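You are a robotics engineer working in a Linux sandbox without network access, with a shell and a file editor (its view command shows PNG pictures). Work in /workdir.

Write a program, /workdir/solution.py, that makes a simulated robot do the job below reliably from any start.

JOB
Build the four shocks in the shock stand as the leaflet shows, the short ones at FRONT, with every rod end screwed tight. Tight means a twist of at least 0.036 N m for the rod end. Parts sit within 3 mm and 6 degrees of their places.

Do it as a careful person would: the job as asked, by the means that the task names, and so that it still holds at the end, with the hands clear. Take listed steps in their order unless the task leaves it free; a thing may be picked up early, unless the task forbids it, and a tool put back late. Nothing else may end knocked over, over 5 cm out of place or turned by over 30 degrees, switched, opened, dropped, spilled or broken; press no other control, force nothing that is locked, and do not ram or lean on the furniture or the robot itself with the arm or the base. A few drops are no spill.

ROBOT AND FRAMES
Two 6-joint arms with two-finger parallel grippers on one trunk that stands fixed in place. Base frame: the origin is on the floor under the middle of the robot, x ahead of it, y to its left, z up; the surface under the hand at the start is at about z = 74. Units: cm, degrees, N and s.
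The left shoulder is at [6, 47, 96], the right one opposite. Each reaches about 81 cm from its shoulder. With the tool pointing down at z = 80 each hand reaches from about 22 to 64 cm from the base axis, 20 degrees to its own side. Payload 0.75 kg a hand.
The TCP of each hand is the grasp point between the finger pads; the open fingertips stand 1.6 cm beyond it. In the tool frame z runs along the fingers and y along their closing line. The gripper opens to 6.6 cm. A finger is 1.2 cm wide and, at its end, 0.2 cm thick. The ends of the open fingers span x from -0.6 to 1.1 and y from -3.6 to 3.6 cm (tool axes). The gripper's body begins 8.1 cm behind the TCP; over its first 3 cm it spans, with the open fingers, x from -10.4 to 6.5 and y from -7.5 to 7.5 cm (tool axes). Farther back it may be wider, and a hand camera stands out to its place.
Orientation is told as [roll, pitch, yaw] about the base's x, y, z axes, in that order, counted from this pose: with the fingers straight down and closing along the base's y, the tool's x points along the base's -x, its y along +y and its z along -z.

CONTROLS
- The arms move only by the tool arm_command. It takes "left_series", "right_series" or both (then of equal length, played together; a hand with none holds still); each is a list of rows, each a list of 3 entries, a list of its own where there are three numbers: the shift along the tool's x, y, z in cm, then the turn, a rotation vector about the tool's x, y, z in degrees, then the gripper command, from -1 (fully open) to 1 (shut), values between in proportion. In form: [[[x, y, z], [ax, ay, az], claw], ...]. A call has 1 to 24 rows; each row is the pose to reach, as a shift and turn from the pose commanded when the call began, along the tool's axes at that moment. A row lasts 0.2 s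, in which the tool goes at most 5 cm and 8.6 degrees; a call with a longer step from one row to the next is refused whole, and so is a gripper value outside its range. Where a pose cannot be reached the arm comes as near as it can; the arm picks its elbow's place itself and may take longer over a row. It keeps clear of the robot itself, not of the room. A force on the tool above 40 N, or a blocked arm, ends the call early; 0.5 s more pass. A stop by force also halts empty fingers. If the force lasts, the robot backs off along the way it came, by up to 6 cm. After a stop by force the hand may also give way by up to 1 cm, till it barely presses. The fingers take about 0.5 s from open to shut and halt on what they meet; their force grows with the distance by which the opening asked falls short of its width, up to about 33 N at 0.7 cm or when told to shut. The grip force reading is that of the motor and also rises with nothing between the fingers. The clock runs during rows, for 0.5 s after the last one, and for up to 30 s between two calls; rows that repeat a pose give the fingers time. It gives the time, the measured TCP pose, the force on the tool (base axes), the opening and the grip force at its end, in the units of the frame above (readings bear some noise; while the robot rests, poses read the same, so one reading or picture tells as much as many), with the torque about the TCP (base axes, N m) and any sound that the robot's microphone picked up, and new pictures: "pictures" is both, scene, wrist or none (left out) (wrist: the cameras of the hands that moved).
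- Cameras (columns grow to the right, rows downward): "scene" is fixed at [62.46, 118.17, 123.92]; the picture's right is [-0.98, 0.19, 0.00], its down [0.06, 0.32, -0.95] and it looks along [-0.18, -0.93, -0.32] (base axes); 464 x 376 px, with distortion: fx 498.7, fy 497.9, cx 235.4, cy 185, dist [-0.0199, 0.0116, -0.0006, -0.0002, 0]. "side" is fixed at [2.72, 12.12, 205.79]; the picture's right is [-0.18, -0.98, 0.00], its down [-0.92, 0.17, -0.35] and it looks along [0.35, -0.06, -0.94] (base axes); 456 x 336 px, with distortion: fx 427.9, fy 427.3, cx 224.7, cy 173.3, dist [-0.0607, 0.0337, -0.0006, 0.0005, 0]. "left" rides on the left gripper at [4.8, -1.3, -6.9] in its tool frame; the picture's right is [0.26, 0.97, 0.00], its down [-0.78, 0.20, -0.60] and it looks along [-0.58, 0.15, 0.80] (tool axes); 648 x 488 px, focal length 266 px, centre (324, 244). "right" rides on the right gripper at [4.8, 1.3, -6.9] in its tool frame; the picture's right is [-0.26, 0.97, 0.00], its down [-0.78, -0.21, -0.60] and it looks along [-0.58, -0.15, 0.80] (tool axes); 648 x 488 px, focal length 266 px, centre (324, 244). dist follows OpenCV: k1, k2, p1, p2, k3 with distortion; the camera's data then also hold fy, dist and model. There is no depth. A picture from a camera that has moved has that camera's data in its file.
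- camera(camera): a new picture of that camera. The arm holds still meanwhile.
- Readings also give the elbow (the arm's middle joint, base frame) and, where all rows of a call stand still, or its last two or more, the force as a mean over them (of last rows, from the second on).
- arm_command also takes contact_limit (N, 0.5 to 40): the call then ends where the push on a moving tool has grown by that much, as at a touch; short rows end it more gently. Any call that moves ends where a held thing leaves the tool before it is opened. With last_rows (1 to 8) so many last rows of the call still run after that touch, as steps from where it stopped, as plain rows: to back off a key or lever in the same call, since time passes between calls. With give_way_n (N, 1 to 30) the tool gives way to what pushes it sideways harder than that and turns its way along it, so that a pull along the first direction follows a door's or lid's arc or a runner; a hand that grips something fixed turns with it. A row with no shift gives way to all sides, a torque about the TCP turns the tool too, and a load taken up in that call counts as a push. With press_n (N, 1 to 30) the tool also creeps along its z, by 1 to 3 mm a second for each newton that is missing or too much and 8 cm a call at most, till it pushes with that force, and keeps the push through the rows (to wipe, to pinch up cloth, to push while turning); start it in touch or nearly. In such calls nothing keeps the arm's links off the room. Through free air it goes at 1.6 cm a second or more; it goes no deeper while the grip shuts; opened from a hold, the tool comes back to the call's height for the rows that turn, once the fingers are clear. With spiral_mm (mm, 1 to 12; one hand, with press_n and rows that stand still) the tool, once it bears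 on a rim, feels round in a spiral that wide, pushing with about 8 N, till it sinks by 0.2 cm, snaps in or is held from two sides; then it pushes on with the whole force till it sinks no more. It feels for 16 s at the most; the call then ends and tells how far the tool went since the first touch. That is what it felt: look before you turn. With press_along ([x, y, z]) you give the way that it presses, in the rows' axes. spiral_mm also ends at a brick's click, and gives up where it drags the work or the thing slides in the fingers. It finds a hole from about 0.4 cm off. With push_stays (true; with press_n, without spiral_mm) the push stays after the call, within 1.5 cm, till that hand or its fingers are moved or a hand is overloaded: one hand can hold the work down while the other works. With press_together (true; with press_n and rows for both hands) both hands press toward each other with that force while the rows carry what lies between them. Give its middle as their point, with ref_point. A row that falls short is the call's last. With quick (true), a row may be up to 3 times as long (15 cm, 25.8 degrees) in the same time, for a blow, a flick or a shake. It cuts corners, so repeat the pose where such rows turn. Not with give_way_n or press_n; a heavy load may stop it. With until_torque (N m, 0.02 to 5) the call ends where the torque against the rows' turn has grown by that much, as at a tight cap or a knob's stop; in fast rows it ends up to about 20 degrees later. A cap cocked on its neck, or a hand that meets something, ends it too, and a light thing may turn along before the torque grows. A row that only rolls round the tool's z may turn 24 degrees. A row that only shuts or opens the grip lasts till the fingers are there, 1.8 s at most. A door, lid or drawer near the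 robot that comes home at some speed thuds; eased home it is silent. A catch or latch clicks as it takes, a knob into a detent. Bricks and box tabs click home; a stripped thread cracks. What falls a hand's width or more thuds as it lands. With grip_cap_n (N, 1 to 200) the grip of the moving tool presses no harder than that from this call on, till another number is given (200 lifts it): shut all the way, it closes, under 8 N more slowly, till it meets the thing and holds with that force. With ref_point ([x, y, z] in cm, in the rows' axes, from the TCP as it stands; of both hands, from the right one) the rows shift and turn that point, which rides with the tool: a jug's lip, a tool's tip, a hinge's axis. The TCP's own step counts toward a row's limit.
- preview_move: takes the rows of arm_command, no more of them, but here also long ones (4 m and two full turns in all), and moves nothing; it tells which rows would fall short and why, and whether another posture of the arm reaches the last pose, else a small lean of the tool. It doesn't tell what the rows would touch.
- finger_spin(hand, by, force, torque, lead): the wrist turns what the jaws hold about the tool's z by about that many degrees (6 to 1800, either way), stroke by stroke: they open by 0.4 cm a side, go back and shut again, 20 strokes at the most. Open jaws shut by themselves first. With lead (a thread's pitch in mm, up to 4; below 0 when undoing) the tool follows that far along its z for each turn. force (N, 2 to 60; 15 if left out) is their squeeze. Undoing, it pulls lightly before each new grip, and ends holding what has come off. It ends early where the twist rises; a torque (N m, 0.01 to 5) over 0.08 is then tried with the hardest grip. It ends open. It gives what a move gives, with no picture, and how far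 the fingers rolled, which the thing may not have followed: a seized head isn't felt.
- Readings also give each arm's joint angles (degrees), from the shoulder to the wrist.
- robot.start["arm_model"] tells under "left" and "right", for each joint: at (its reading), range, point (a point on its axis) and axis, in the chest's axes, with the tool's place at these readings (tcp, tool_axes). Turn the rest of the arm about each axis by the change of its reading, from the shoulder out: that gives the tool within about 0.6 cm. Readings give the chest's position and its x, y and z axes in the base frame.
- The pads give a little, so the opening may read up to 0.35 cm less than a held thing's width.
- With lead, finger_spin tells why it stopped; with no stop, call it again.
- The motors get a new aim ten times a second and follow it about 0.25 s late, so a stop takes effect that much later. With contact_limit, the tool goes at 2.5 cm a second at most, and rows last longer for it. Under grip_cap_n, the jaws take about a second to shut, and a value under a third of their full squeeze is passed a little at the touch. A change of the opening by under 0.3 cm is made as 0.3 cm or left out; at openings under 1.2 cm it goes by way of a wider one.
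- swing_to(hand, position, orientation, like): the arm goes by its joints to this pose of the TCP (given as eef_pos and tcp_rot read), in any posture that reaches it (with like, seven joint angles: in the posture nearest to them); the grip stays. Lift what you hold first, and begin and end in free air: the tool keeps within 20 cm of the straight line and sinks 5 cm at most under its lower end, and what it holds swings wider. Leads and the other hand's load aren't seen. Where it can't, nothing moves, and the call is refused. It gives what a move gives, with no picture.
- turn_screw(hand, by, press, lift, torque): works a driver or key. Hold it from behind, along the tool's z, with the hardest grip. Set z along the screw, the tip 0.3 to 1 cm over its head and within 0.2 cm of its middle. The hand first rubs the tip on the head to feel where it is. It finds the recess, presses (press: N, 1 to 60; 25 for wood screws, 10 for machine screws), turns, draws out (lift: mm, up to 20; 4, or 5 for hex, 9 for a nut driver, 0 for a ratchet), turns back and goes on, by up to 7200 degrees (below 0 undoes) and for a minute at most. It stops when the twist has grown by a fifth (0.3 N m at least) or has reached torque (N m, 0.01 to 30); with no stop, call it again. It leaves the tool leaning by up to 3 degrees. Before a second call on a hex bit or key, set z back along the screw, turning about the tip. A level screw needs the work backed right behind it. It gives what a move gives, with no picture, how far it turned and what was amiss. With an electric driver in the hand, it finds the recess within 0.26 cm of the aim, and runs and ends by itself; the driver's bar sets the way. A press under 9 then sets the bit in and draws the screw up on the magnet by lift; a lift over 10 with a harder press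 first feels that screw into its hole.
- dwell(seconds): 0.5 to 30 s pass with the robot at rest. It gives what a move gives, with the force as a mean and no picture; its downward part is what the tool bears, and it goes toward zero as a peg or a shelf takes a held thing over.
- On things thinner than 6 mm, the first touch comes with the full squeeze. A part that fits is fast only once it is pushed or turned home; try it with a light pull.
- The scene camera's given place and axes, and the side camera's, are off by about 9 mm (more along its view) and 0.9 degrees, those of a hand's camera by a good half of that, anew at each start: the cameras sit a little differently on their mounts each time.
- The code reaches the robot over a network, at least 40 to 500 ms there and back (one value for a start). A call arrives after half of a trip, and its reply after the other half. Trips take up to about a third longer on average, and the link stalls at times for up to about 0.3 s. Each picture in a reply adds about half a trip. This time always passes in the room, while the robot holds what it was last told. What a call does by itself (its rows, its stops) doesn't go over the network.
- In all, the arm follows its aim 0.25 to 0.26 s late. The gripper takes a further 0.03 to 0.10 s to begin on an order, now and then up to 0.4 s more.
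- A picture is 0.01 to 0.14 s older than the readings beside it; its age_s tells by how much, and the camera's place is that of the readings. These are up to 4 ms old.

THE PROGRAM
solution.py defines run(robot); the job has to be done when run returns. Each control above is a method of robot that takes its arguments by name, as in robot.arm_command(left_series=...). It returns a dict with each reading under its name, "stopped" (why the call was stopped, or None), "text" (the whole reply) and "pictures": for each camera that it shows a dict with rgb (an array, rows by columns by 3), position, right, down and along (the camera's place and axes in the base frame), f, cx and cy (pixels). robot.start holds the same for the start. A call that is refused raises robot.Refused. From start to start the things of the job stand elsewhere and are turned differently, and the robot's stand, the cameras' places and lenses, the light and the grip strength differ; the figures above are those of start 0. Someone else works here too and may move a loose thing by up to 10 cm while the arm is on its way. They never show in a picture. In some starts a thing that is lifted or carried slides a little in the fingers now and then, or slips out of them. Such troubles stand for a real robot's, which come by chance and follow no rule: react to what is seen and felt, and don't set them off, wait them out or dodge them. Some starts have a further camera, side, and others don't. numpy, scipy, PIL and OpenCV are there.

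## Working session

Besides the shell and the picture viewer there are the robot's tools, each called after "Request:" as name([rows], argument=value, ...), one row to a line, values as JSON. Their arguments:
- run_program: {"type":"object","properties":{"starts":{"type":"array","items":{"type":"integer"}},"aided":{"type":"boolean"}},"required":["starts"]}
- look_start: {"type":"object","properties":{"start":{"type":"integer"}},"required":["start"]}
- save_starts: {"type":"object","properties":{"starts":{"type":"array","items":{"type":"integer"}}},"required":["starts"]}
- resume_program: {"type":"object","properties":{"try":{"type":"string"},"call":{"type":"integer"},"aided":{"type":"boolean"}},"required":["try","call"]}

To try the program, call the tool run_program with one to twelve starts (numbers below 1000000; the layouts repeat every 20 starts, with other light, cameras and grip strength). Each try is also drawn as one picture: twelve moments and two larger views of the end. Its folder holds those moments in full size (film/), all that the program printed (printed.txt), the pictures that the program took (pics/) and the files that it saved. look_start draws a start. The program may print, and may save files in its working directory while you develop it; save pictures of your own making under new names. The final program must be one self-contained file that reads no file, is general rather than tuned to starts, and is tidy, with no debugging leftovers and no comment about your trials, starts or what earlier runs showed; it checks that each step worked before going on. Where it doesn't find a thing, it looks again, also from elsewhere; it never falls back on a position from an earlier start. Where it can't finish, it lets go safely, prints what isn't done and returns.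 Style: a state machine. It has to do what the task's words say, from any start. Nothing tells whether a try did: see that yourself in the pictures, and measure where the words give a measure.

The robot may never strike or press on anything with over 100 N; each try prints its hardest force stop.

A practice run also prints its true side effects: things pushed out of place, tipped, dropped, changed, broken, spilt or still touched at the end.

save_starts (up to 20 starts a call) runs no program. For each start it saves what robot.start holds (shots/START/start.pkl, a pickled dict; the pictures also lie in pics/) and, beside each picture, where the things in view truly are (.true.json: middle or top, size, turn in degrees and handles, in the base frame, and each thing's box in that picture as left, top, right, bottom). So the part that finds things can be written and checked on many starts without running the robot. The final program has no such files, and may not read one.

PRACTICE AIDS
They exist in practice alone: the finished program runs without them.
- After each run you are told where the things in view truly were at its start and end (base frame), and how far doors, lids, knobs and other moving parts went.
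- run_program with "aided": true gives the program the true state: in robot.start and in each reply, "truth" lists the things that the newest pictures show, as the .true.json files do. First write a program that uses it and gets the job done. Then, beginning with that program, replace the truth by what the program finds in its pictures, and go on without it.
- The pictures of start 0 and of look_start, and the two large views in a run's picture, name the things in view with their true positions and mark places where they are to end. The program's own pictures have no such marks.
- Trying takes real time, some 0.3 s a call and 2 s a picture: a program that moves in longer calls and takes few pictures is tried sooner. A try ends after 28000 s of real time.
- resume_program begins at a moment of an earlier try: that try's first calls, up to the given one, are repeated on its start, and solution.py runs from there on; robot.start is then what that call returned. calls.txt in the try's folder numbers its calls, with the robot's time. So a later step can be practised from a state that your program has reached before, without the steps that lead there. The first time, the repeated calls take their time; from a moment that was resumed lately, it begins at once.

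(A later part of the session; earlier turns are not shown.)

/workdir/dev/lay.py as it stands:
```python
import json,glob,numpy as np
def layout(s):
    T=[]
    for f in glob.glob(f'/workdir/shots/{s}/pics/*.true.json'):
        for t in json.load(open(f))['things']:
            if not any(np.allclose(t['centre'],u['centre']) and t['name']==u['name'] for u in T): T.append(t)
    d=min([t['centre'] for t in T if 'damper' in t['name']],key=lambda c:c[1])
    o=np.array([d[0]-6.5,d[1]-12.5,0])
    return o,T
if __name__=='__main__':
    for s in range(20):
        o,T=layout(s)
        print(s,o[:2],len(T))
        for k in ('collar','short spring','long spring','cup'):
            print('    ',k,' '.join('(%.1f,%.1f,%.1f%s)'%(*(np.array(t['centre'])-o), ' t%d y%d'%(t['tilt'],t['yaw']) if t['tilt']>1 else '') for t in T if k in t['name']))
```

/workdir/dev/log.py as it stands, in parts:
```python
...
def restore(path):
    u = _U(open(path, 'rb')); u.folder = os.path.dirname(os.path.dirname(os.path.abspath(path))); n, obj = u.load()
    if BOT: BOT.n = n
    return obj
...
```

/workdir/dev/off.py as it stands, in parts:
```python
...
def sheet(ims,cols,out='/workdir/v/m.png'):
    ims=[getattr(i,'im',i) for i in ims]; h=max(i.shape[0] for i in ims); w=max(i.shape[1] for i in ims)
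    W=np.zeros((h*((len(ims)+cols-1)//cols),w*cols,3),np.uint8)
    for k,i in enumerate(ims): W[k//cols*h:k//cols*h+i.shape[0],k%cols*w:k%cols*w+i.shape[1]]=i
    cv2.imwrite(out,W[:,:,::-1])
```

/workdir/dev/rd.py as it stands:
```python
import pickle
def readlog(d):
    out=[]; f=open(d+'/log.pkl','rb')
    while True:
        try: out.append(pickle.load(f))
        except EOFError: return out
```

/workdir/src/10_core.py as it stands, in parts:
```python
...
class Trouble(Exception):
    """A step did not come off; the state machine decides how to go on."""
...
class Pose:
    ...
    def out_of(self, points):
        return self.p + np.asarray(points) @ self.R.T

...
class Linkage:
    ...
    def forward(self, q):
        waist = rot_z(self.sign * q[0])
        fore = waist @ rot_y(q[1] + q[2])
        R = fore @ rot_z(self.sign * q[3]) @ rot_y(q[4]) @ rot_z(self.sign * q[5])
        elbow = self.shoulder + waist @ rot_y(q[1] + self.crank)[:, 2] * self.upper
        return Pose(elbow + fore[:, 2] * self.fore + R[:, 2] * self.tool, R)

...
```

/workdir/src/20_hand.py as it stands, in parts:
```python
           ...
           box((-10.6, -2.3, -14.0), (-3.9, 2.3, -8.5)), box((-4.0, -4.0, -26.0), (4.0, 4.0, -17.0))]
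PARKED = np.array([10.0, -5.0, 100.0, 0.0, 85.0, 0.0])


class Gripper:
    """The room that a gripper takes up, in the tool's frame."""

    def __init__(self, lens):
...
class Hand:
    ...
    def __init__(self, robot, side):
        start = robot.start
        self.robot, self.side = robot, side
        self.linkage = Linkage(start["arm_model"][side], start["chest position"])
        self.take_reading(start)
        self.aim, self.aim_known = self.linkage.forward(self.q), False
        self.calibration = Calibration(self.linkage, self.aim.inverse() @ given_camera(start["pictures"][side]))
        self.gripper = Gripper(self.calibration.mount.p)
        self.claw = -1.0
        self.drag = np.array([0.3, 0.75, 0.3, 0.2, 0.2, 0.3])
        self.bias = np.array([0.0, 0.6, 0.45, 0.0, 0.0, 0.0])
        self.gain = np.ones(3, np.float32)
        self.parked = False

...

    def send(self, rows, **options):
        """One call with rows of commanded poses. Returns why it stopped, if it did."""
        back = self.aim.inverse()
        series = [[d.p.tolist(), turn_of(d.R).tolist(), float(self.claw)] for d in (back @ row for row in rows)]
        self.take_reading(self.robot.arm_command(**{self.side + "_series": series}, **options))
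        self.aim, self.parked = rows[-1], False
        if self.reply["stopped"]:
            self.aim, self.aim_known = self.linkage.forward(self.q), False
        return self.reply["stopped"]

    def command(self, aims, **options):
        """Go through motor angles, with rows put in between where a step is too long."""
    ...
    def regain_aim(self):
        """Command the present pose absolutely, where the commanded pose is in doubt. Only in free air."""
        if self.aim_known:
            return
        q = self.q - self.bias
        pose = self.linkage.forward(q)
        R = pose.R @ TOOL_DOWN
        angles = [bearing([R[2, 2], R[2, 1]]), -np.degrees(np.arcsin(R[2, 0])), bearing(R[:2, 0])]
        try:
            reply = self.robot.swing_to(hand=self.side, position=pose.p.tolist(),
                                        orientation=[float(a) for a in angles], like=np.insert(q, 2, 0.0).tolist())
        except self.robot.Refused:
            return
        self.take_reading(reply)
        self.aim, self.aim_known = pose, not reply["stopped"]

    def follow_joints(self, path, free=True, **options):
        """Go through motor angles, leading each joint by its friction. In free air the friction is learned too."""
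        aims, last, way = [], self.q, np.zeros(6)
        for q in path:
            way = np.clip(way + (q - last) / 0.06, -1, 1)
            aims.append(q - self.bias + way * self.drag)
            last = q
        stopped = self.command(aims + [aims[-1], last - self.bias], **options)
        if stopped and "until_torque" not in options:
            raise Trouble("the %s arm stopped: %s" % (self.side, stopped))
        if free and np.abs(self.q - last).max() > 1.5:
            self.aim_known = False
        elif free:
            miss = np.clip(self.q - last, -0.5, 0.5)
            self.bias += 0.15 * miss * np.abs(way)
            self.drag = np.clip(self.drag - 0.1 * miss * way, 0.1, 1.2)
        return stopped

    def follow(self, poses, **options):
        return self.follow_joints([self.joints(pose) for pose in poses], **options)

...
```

```bash
cd /workdir; python3 - <<'E'
s=open('src/20_hand.py').read()
s=s.replace('''        self.drag = np.array([0.3, 0.75, 0.3, 0.2, 0.2, 0.3])
        self.bias = np.array([0.0, 0.6, 0.45, 0.0, 0.0, 0.0])
''','')
s=s.replace('''    def send(self, rows''','''    def sag_and_drag(self, q):
        """How far the arm's weight pulls each joint off its aim, and how far friction holds it back."""
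        heights = np.array([self.linkage.forward(q + d).out_of(HAND_WEIGHT_AT)[2] for d in np.eye(7, 6)])
        lever = heights[6] - heights[:6]
        return SAG[0] + SAG[1] * lever, DRAG[0] + DRAG[1] * np.abs(lever)

    def send(self, rows''')
s=s.replace('''PARKED = np.array([10.0, -5.0, 100.0, 0.0, 85.0, 0.0])
''','''PARKED = np.array([10.0, -5.0, 100.0, 0.0, 85.0, 0.0])
# Sag and friction of the joints: a constant, and a share for each cm that the hand sinks as the joint turns a degree.
HAND_WEIGHT_AT = np.array([-1.0, 0.0, -10.0])
SAG = np.array([[0, -0.21, 0.19, 0, 0, 0], [0, 1.58, 0.61, 4.5, 2.07, 0]])
DRAG = np.array([[0.26, -0.07, 0.38, 0.14, 0.14, 0.32], [0, 0.92, 0, 0, 0, 0]])
''')
s=s.replace("q = self.q - self.bias\n","q = self.q - self.sag_and_drag(self.q)[0]\n")
a=s.index('    def follow_joints'); b=s.index('    def follow(self')
s=s[:a]+'''    def follow_joints(self, path, **options):
        """Go through motor angles, leading each joint by its sag and friction."""
        aims, last, way = [], self.q, np.zeros(6)
        for q in path:
            sag, drag = self.sag_and_drag(q)
            way = np.clip(way + (q - last) / 0.06, -1, 1)
            aims.append(q - sag + way * drag)
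            last = q
        stopped = self.command(aims + [aims[-1], last - sag], **options)
        if stopped and "until_torque" not in options:
            raise Trouble("the %s arm stopped: %s" % (self.side, stopped))
        if np.abs(self.q - last).max() > 2.0:
            self.aim_known = False
        return stopped

'''+s[b:]
open('src/20_hand.py','w').write(s)
E
cat >> dev/off.py <<'E'
exec(open('/workdir/dev/log.py').read())
from lay import layout
def ck(d,name=''):
    return restore(sorted(glob.glob(f'/workdir/runs/{d}/ck/*{name}*'))[-1])
E
cat > dev/m1.py <<'E'
from off import *
L,R,V=ck('010_start35')
sheet([np.clip(V[k].rgb*V[k].gain,0,255).astype(np.uint8) for k in (1,3,7,8,15,16)],3)
E
cd dev; python3 m1.py; grep -h "view .* False" ../runs/010*/log.txt
```

```text
[23 45] view left False (157, 0.39847715736040606) [0. 0. 0. 0. 0. 0.]
[23 48] view left False (184, 0.4107142857142857) [0. 0. 0. 0. 0. 0.]
[25 54] view left False (179, 0.41244239631336405) [0. 0. 0. 0. 0. 0.]
```

View /workdir/v/m.png

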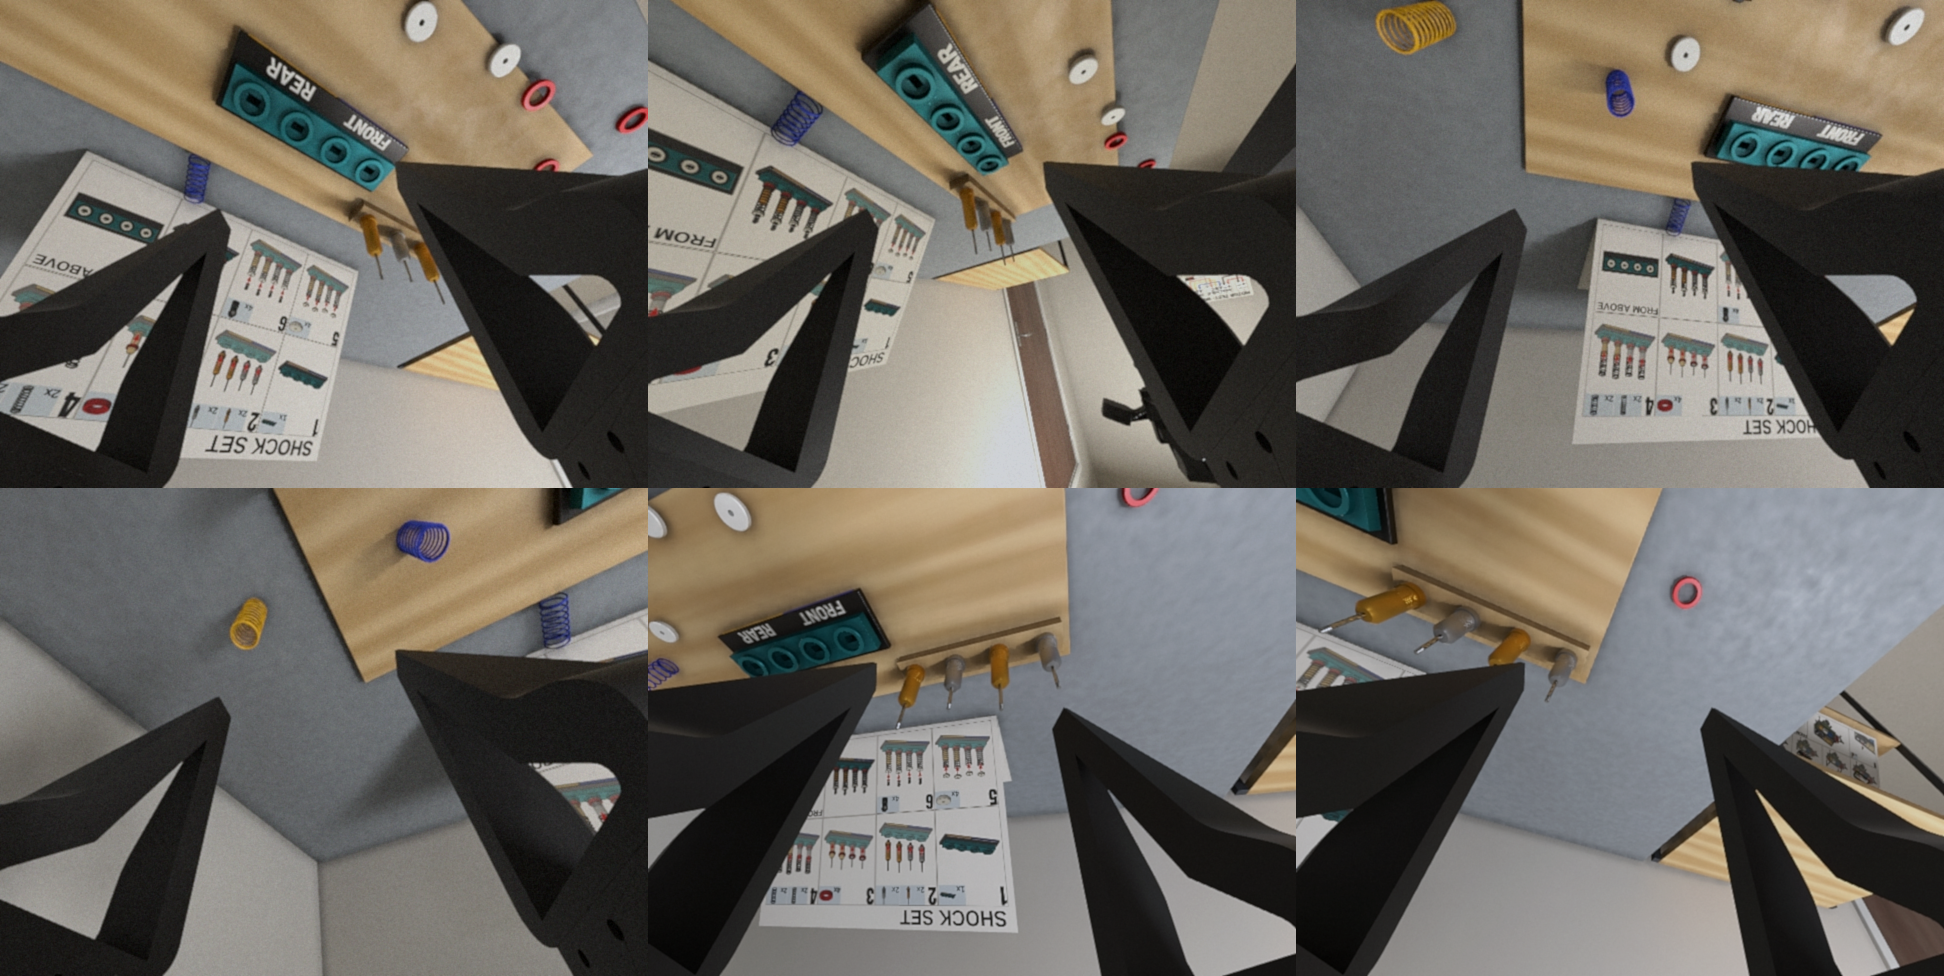

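```bash
cd /workdir && ls && ls src dev old old/* | head -100 && cat build.py && cat src/10_core.py
```

```text
build.py
dev
old
pics
runs
shots
solution.py
src
start0
v
dev:
D.pkl
D2.pkl
base.py
col1.py
e1.py
e2.py
e3.py
fit0.py
fit1.py
fit2.py
fit3.py
fr.py
fr2.py
g1.py
g2.py
g3.py
g4.py
g5.py
grip.pkl
kin.py
kin0.py
lay.py
log.py
m1.py
m2.py
mont.py
off.py
plot.py
rd.py
t_core.py
util.py
x1.py
x2.py
x3.py
x4.py
x5.py
x6.py
xlib.py

old:
src_v0

old/src_v0:
10_core.py
20_hand.py
30_view.py

src:
10_core.py
20_hand.py
30_view.py
#!/usr/bin/env python3
"""build.py            -> final solution.py (src only)
   build.py dev/x.py.. -> src + dev/log.py + the given files"""
import sys, glob
files = sorted(glob.glob('/workdir/src/[0-9]*.py'))
extra = [a for a in sys.argv[1:] if a.endswith('.py')]
sets = [a for a in sys.argv[1:] if '=' in a]
text = ''.join(open(f).read() for f in files)
if len(sys.argv) > 1:
    text += '\n\n' + open('/workdir/dev/log.py').read() + '\n' + '\n'.join(sets) + '\n' + ''.join('\n' + open(f).read() for f in extra)
compile(text, 'solution.py', 'exec')
open('/workdir/solution.py', 'w').write(text)
print(len(text.splitlines()), 'lines')
import cv2
import numpy as np
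from scipy.spatial import ConvexHull

cv2.setNumThreads(1)

# Lengths are in cm and angles in degrees. The bench frame has its origin under the middle of the row of sockets,
# y along the row toward FRONT, x away from the lettering, and z as in the base frame.
UP = np.array([0.0, 0.0, 1.0])
TABLE_Z = 74.0
BOARD = np.array([[-16.0, -32.0, TABLE_Z], [9.96, 32.0, 74.9]])
PLATE = np.array([[-4.16, -10.29, 74.9], [2.9, 10.29, 75.95]])
BLOCK = np.array([[-2.0, -9.61, 75.95], [2.01, 9.61, 77.32]])
RACK = np.array([[4.7, 10.55, 74.9], [8.3, 30.95, 76.55]])
RACK_HOLES = [np.array([6.5, 12.5 + 5.5 * k, 75.25]) for k in range(4)]
SOCKET_Y = (7.2, 2.4, -2.4, -7.2)
RING_IN, RING_OUT, RING_Z = 1.225, 1.665, 78.04


class Trouble(Exception):
    """A step did not come off; the state machine decides how to go on."""


# ---------------------------------------------------------------------------------------------------------------------
# Geometry
# ---------------------------------------------------------------------------------------------------------------------

def norm(v, **kw):
    return np.linalg.norm(v, **kw)


def unit(v):
    return np.asarray(v, float) / max(norm(v), 1e-12)


def wrap(angle, period=360.0):
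    return (angle + period / 2) % period - period / 2


def bearing(v):
    return np.degrees(np.arctan2(v[1], v[0]))


def between(a, b):
    return np.degrees(np.arccos(np.clip(unit(a) @ unit(b), -1, 1)))


def turn(v):
    """Rotation matrix of a rotation vector."""
    return cv2.Rodrigues(np.radians(np.asarray(v, float)))[0]


def turn_of(R):
    """Rotation vector of a rotation matrix."""
    v = np.array([R[2, 1] - R[1, 2], R[0, 2] - R[2, 0], R[1, 0] - R[0, 1]]) / 2
    s, c = norm(v), (np.trace(R) - 1) / 2
    if c < -0.99:
        return np.degrees(cv2.Rodrigues(R)[0].ravel())
    return np.degrees(v * (np.arctan2(s, c) / s if s > 1e-9 else 1.0))


def turn_onto(a, b):
    """The least rotation that takes direction a to direction b."""
    axis = np.cross(a, b)
    return turn(unit(axis if norm(axis) > 1e-9 else across(a)[0]) * between(a, b))


def across(axis):
    """Two unit vectors square to the axis and to each other."""
    u = unit(np.cross(axis, UP if abs(axis[2]) < 0.9 else [0.0, 1.0, 0.0]))
    return u, np.cross(axis, u)


def rot_y(angle):
    c, s = np.cos(np.radians(angle)), np.sin(np.radians(angle))
    return np.array([[c, 0, s], [0, 1, 0], [-s, 0, c]])


def rot_z(angle):
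    c, s = np.cos(np.radians(angle)), np.sin(np.radians(angle))
    return np.array([[c, -s, 0], [s, c, 0], [0, 0, 1]])


def squared_up(M):
    u, _, v = np.linalg.svd(M)
    return u @ v


def tool_axes(heading, lean):
    """Fingers down with a level closing line. The camera looks toward the heading; the fingers lean that way."""
    return rot_z(heading) @ rot_y(180.0 - lean)


class Pose:
    """A rigid frame: origin p and axes R (as columns)."""

    def __init__(self, p, R):
        self.p, self.R = np.array(p, float), R

    def __matmul__(self, other):
        return Pose(self.p + self.R @ other.p, self.R @ other.R)

    def inverse(self):
        return Pose(-self.R.T @ self.p, self.R.T)

    def out_of(self, points):
        return self.p + np.asarray(points) @ self.R.T

    def into(self, points):
        return (np.asarray(points) - self.p) @ self.R

    def shifted(self, shift):
        return Pose(self.p + shift, self.R)

    def nudged(self, d):
        return Pose(self.p + d[:3], turn(d[3:]) @ self.R)

    def minus(self, other):
        return np.r_[self.p - other.p, turn_of(self.R @ other.R.T)]

    def turned_about(self, point, R):
        return Pose(point + R @ (self.p - point), R @ self.R)

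    def line_to(self, goal, step, turn_step=6.0):
        d = goal.minus(self)
        n = int(max(1, np.ceil(norm(d[:3]) / step), np.ceil(norm(d[3:]) / turn_step)))
        return [self.nudged(d * k / n) for k in range(1, n + 1)]


def box(low, high):
    return np.array([[x, y, z] for x in (low[0], high[0]) for y in (low[1], high[1]) for z in (low[2], high[2])], float)


def lathe(profile, sides=24):
    """Points on the circles of a body of revolution about z, given as (z, radius) pairs."""
    t = np.arange(sides) * 2 * np.pi / sides
    return np.vstack([np.c_[r * np.cos(t), r * np.sin(t), np.full(sides, z)] for z, r in profile])


def prism(low, high, radius):
    return lathe([(low, radius * 1.05), (high, radius * 1.05)], 8)


def along_lines(corners, step):
    """Points along a chain of corners."""
    return np.vstack([np.linspace(a, b, int(norm(b - a) / step) + 2) for a, b in zip(corners, corners[1:])])


class Solids:
    """Convex bodies, each with its corners and its faces (outward normal, offset)."""

    FACES = 10

    def __init__(self, corners=(), faces=None):
        self.corners = list(corners)
        if faces is None:
            faces = [np.resize(np.unique(ConvexHull(c).equations.round(5), axis=0), (self.FACES, 4)) for c in corners]
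        self.faces = np.reshape(faces, (-1, self.FACES, 4))

    def __add__(self, other):
        return Solids(self.corners + other.corners, np.vstack([self.faces, other.faces]))

    def placed(self, pose):
        normals = self.faces[..., :3] @ pose.R.T
        offsets = self.faces[..., 3:] - normals @ pose.p[:, None]
        return Solids([pose.out_of(c) for c in self.corners], np.concatenate([normals, offsets], 2))

    def _heights(self, points):
        faces = self.faces.transpose(1, 0, 2).astype(np.float32)
        return faces[..., :3] @ np.asarray(points, np.float32).T + faces[..., 3:]

    def gap(self, points):
        """A lower bound of the distance to the nearest of the points; negative if one lies inside."""
        return float(self._heights(points).max(0).min(initial=50.0))

    def hide(self, points, eye, grow):
        """For each body, which of the points it hides from the eye."""
        a, b = self._heights(points) - grow, self._heights(eye[None]) - grow
        t = a / np.where(a == b, 1e-9, a - b)
        enter, leave = np.where(a > 0, np.where(b > 0, 2, t), 0).max(0), np.where(b > 0, t, 1).min(0)
        return enter < leave


def ground_at(point):
    """Height of the level surface under a point."""
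    for low, high in (BLOCK, PLATE, RACK, BOARD):
        if (low[:2] < point[:2]).all() and (point[:2] < high[:2]).all():
            return high[2]
    return TABLE_Z


STAND = Solids([box(*PLATE), box(*BLOCK), box(*RACK)]
               + [prism(BLOCK[1, 2], RING_Z, RING_OUT) + [0, y, 0] for y in SOCKET_Y])


# ---------------------------------------------------------------------------------------------------------------------
# Arm kinematics and their calibration
# ---------------------------------------------------------------------------------------------------------------------

JOINTS = [0, 1, 3, 4, 5, 6]
TOOL_DOWN = np.diag([-1.0, 1.0, -1.0])


def read_pose(reading, side):
    roll, pitch, yaw = reading[side + "_tcp_rot"]
    return Pose(reading[side + "_eef_pos"], rot_z(yaw) @ rot_y(pitch) @ turn([roll, 0, 0]) @ TOOL_DOWN)


def given_camera(picture):
    return Pose(picture["position"], squared_up(np.array([picture[k] for k in ("right", "down", "along")]).T))


class Linkage:
    """The arm as its motors read it: waist, shoulder, elbow and a spherical wrist."""

    def __init__(self, model, chest):
        points, at = np.array(model["point"]), model["at"]
        self.sign = np.sign(model["axis"][0][2])
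        self.shoulder = points[1] + np.round(chest, 1)
        upper = points[3] - points[1]
        self.upper, self.fore = norm(upper), norm(points[5] - points[3])
        self.tool = norm(model["tcp"] - points[5])
        self.crank = np.degrees(np.arctan2(upper @ rot_z(self.sign * at[0])[:, 0], upper[2])) - at[1]
        self.limits = np.array(model["range"])[JOINTS]

    def forward(self, q):
        waist = rot_z(self.sign * q[0])
        fore = waist @ rot_y(q[1] + q[2])
        R = fore @ rot_z(self.sign * q[3]) @ rot_y(q[4]) @ rot_z(self.sign * q[5])
        elbow = self.shoulder + waist @ rot_y(q[1] + self.crank)[:, 2] * self.upper
        return Pose(elbow + fore[:, 2] * self.fore + R[:, 2] * self.tool, R)

    def inverse(self, pose):
        """Joint angles with the elbow up, or None where the wrist is out of reach."""
        w = pose.p - pose.R[:, 2] * self.tool - self.shoulder
        c = (w @ w - self.upper ** 2 - self.fore ** 2) / (2 * self.upper * self.fore)
        if abs(c) >= 1:
            return None
        bend = np.arccos(c)
        rise = np.arctan2(np.hypot(w[0], w[1]), w[2]) - np.arctan2(self.fore * np.sin(bend), self.upper + self.fore * c)
        waist, shoulder, elbow = bearing(w), np.degrees(rise) - self.crank, np.degrees(bend) + self.crank
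        W = (rot_z(waist) @ rot_y(shoulder + elbow)).T @ pose.R
        return np.array([self.sign * waist, shoulder, elbow, self.sign * bearing(W[:2, 2]),
                         np.degrees(np.arccos(np.clip(W[2, 2], -1, 1))), self.sign * bearing([-W[2, 0], W[2, 1]])])

    def refined(self, q, pose, weight):
        """Joint angles that agree best with a coarse reading q and a reading of the tool's pose."""
        here = self.forward(q)
        J = np.array([self.forward(q + d).minus(here) for d in np.eye(6) * 0.01]).T / 0.01 * weight[:, None]
        return q + np.linalg.solve(J.T @ J + np.eye(6), J.T @ (pose.minus(here) * weight))


class Calibration:
    """Where the tool and its camera truly are in the bench frame for given motor angles, learned from pictures.

    The unknowns: the camera's seat (6), joint offsets (6), the shoulder's place and turn (6) and sag of two joints."""

    SPREAD = np.r_[0.6, 0.4, 0.8, [0.5] * 3, 1.5, 1.0, 1.0, 3.0, 2.5, 3.0, 2.0, 2.0, 0.6, 0.5, 0.5, 3.0, 0.4, 0.4]
    SCATTER = np.diag([0.02] * 3 + [0.04] * 3) ** 2

    def __init__(self, linkage, mount):
        self.linkage, self.mount = linkage, mount
        self.guess_bench(np.zeros(2), 0.0)

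    def guess_bench(self, middle, yaw):
        """Start afresh from a rough idea of where the stand is in the base frame."""
        shoulder = self.linkage.shoulder
        self.prior = np.zeros(20)
        self.prior[12:15] = rot_z(-yaw) @ (shoulder - np.r_[middle, 0.0]) - shoulder
        self.prior[17] = -yaw
        self.x, self.cov = self.prior.copy(), np.diag(self.SPREAD ** 2)
        self.fixes = []

    def _offsets(self, q, x):
        upper, fore = np.sin(np.radians([q[1] + self.linkage.crank, q[1] + q[2]]))
        return x[6:12] + np.array([0, x[18] * (upper + 0.6 * fore - 1.2), x[19] * (fore - 0.9), 0, 0, 0])

    def _base(self, x):
        R, shoulder = rot_z(x[17]) @ turn([x[15], x[16], 0]), self.linkage.shoulder
        return Pose(shoulder + x[12:15] - R @ shoulder, R)

    def shoulder(self):
        return self.linkage.shoulder + self.x[12:15]

    def tool(self, q, x=None):
        x = self.x if x is None else x
        return self._base(x) @ self.linkage.forward(q + self._offsets(q, x))

    def lens(self, x=None):
        """The camera in the tool's frame."""
        x = self.x if x is None else x
        return self.mount.nudged(x[:6])

    def camera(self, q, x=None):
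        return self.tool(q, x) @ self.lens(x)

    def joints(self, pose):
        q = self.linkage.inverse(self._base(self.x).inverse() @ pose)
        return None if q is None else q - self._offsets(q - self.x[6:12], self.x)

    def _slopes(self, q):
        here = self.camera(q)
        return np.array([self.camera(q, self.x + d).minus(here) for d in np.eye(20) * 0.01]).T / 0.01

    def camera_doubt(self, q):
        J = self._slopes(q)
        return J @ self.cov @ J.T + self.SCATTER

    def learn(self, q, camera, information):
        """Take in one camera pose measured against the bench."""
        H = information
        self.fixes.append([q, camera, H - H @ np.linalg.solve(H + np.linalg.inv(self.SCATTER), H), self._slopes(q)])
        del self.fixes[20:-40]
        for _ in range(3):
            self._solve(relinearise=len(self.fixes) < 12)

    def _solve(self, relinearise):
        H = np.diag(self.SPREAD ** -2.0)
        g = H @ (self.x - self.prior)
        for fix in self.fixes:
            if relinearise:
                fix[3] = self._slopes(fix[0])
            q, camera, W, J = fix
            r = self.camera(q).minus(camera)
            weight = 1 / (1 + r @ W @ r / 20) if len(self.fixes) > 5 and fix is not self.fixes[-1] else 1.0
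            H += weight * J.T @ W @ J
            g += weight * J.T @ W @ r
        self.cov = np.linalg.inv(H)
        self.x = self.x - self.cov @ g
```

```bash
cd /workdir && cat src/20_hand.py
```

```text
# ---------------------------------------------------------------------------------------------------------------------
# Moving a hand
# ---------------------------------------------------------------------------------------------------------------------

FULL_OPENING = 6.6
# A finger's cross sections in the tool's frame: z, from x, to x, thickness outward from the pad.
FINGER = [(1.55, -0.3, 0.9, 0.2), (-4.0, -2.1, 2.7, 2.4), (-5.0, -2.1, 3.5, 2.9), (-8.0, -2.1, 2.7, 2.9)]
PAD_END = np.array([[FINGER[0][1], 0, FINGER[0][0]], [FINGER[0][2], 0, FINGER[0][0]]])
# The finger rail, the body, the camera's bracket and housing, and the wrist.
GRIPPER = [box((-1.7, -7.5, -10.5), (2.7, 7.5, -7.7)), box((-3.9, -2.6, -17.0), (2.7, 2.6, -8.1)),
           box((-10.6, -2.3, -14.0), (-3.9, 2.3, -8.5)), box((-4.0, -4.0, -26.0), (4.0, 4.0, -17.0))]
PARKED = np.array([10.0, -5.0, 100.0, 0.0, 85.0, 0.0])
# Sag and friction of the joints: a constant, and a share for each cm that the hand sinks as the joint turns a degree.
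HAND_WEIGHT_AT = np.array([-1.0, 0.0, -10.0])
SAG = np.array([[0, -0.21, 0.19, 0, 0, 0], [0, 1.58, 0.61, 4.5, 2.07, 0]])
DRAG = np.array([[0.26, -0.07, 0.38, 0.14, 0.14, 0.32], [0, 0.92, 0, 0, 0, 0]])


class Gripper:
    """The room that a gripper takes up, in the tool's frame."""

    def __init__(self, lens):
        self.body = Solids(GRIPPER + [box([2.7, lens[1] - 1.2, -10.0], [6.75, lens[1] + 1.4, -6.9])])
        sections = [np.array([[a, 0, z], [b, 0, z], [b, w, z], [a, w, z]]) for z, a, b, w in FINGER]
        edges = np.vstack([along_lines(np.array(sections)[:, k], 0.7) for k in range(4)])
        self.sides = [(way, Solids([np.vstack(sections[:2]) * [1, way, 1], np.vstack(sections[1:]) * [1, way, 1]]),
                       edges * [1, way, 1]) for way in (-1, 1)]

    def fingers(self, opening):
        return sum((solids.placed(Pose([0, way * opening / 2, 0], np.eye(3))) for way, solids, _ in self.sides), Solids())

    def solids(self, opening):
        return self.body + self.fingers(opening)

    def points(self, opening):
        return np.vstack(self.body.corners + [edges + [0, way * opening / 2, 0] for way, _, edges in self.sides])


class Hand:
    """One arm, driven through joint angles so that the friction of each joint can be allowed for."""

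    def __init__(self, robot, side):
        start = robot.start
        self.robot, self.side = robot, side
        self.linkage = Linkage(start["arm_model"][side], start["chest position"])
        self.take_reading(start)
        self.aim, self.aim_known = self.linkage.forward(self.q), False
        self.calibration = Calibration(self.linkage, self.aim.inverse() @ given_camera(start["pictures"][side]))
        self.gripper = Gripper(self.calibration.mount.p)
        self.claw = -1.0
        self.gain = np.ones(3, np.float32)
        self.parked = False

    def take_reading(self, reply):
        coarse = np.array(reply[self.side + "_joint angles"])[JOINTS]
        self.q = self.linkage.refined(coarse, read_pose(reply, self.side), np.array([4.0] * 3 + [1.0] * 3))
        self.opening = reply[self.side + "_opening"]
        self.reply = reply

    def pose(self):
        return self.calibration.tool(self.q)

    def azimuth(self, point):
        return bearing(point - self.calibration.shoulder())

    def slack(self, pose):
        """Degrees by which the joints stay inside their comfortable ranges at a pose; negative if they do not."""
        q = self.calibration.joints(pose)
        if q is None:
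            return -90.0
        limits = self.linkage.limits
        inside = np.minimum(q - limits[:, 0], limits[:, 1] - q) - [4, 2.5, 4, 4, 4, 4]
        return min(inside.min(), (q[2] - self.linkage.crank - 26) / 2, q[4] - 14, 110 - abs(q[3]))

    def joints(self, pose):
        q = self.calibration.joints(pose)
        if q is None:
            raise Trouble("a pose is out of the %s arm's reach" % self.side)
        return q

    def sag_and_drag(self, q):
        """How far the arm's weight pulls each joint off its aim, and how far friction holds it back."""
        heights = np.array([self.linkage.forward(q + d).out_of(HAND_WEIGHT_AT)[2] for d in np.eye(7, 6)])
        lever = heights[6] - heights[:6]
        return SAG[0] + SAG[1] * lever, DRAG[0] + DRAG[1] * np.abs(lever)

    def send(self, rows, **options):
        """One call with rows of commanded poses. Returns why it stopped, if it did."""
        back = self.aim.inverse()
        series = [[d.p.tolist(), turn_of(d.R).tolist(), float(self.claw)] for d in (back @ row for row in rows)]
        self.take_reading(self.robot.arm_command(**{self.side + "_series": series}, **options))
        self.aim, self.parked = rows[-1], False
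        if self.reply["stopped"]:
            self.aim, self.aim_known = self.linkage.forward(self.q), False
        return self.reply["stopped"]

    def command(self, aims, **options):
        """Go through motor angles, with rows put in between where a step is too long."""
        rows, last = [], self.aim
        for q in aims:
            goal = self.linkage.forward(q)
            rows += last.line_to(goal, 4.8, 8.4)
            last = goal
        for k in range(0, len(rows), 24):
            if self.send(rows[k:k + 24], **options):
                break
        return self.reply["stopped"]

    def regain_aim(self):
        """Command the present pose absolutely, where the commanded pose is in doubt. Only in free air."""
        if self.aim_known:
            return
        q = self.q - self.sag_and_drag(self.q)[0]
        pose = self.linkage.forward(q)
        R = pose.R @ TOOL_DOWN
        angles = [bearing([R[2, 2], R[2, 1]]), -np.degrees(np.arcsin(R[2, 0])), bearing(R[:2, 0])]
        try:
            reply = self.robot.swing_to(hand=self.side, position=pose.p.tolist(),
                                        orientation=[float(a) for a in angles], like=np.insert(q, 2, 0.0).tolist())
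        except self.robot.Refused:
            return
        self.take_reading(reply)
        self.aim, self.aim_known = pose, not reply["stopped"]

    def follow_joints(self, path, **options):
        """Go through motor angles, leading each joint by its sag and friction."""
        aims, last, way = [], self.q, np.zeros(6)
        for q in path:
            sag, drag = self.sag_and_drag(q)
            way = np.clip(way + (q - last) / 0.06, -1, 1)
            aims.append(q - sag + way * drag)
            last = q
        stopped = self.command(aims + [aims[-1], last - sag], **options)
        if stopped and "until_torque" not in options:
            raise Trouble("the %s arm stopped: %s" % (self.side, stopped))
        if np.abs(self.q - last).max() > 2.0:
            self.aim_known = False
        return stopped

    def follow(self, poses, **options):
        return self.follow_joints([self.joints(pose) for pose in poses], **options)

    def straight(self, goal, step=1.5, **options):
        return self.follow(self.pose().line_to(goal, step), **options)

    def joint_path(self, start, goal):
        """Joint angles from start to goal, slow at both ends."""
        d = self.linkage.forward(goal).minus(self.linkage.forward(start))
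        rows = max(np.abs((goal - start) / [4, 4, 6, 7, 7, 8]).max(), norm(d[:3]) / 4.0, norm(d[3:]) / 7.5)
        t = np.linspace(0, 1, int(np.ceil(rows * 1.2)) + 2)[1:]
        return [start + (goal - start) * (0.6 * k + 0.4 * k * k * (3 - 2 * k)) for k in t]

    def creep(self, goal, point, rows=1, **options):
        """Bring a point of the tool to where it is at the goal pose. Waist and elbow are the coarsest joints
        sideways, so they stay put where a small tilt of the tool makes up for them."""
        def at(q):
            pose = self.calibration.tool(q)
            return Pose(pose.out_of(point), pose.R)

        here, fine, weight = at(self.q), np.eye(6)[[1, 3, 4, 5]], np.array([50.0] * 3 + [1.0] * 3)
        J = np.array([at(self.q + 0.01 * d).minus(here) for d in fine]).T / 0.01
        wanted = Pose(goal.out_of(point), goal.R).minus(here)
        step = np.linalg.lstsq(J * weight[:, None], wanted * weight, rcond=None)[0]
        q = self.q + step @ fine if norm((J @ step - wanted)[3:]) < 1.5 else self.joints(goal)
        self.follow_joints(list(np.linspace(self.q, q, rows + 1)[1:]), **options)

    def settle(self, goal, point, sideways=0.06, upright=0.15, tries=5):
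        """Creep until the readings put a point of the tool where it is at the goal pose."""
        for _ in range(tries):
            here = self.pose()
            miss = goal.out_of(point) - here.out_of(point)
            if norm(miss[:2]) < sideways and abs(miss[2]) < upright and norm(goal.minus(here)[3:]) < 2.0:
                return
            self.creep(goal, point)

    def want_opening(self, opening):
        self.claw = float(np.clip(1 - 2 * opening / FULL_OPENING, -1, 1))

    def set_opening(self, opening):
        self.want_opening(opening)
        return self.send([self.aim])
```

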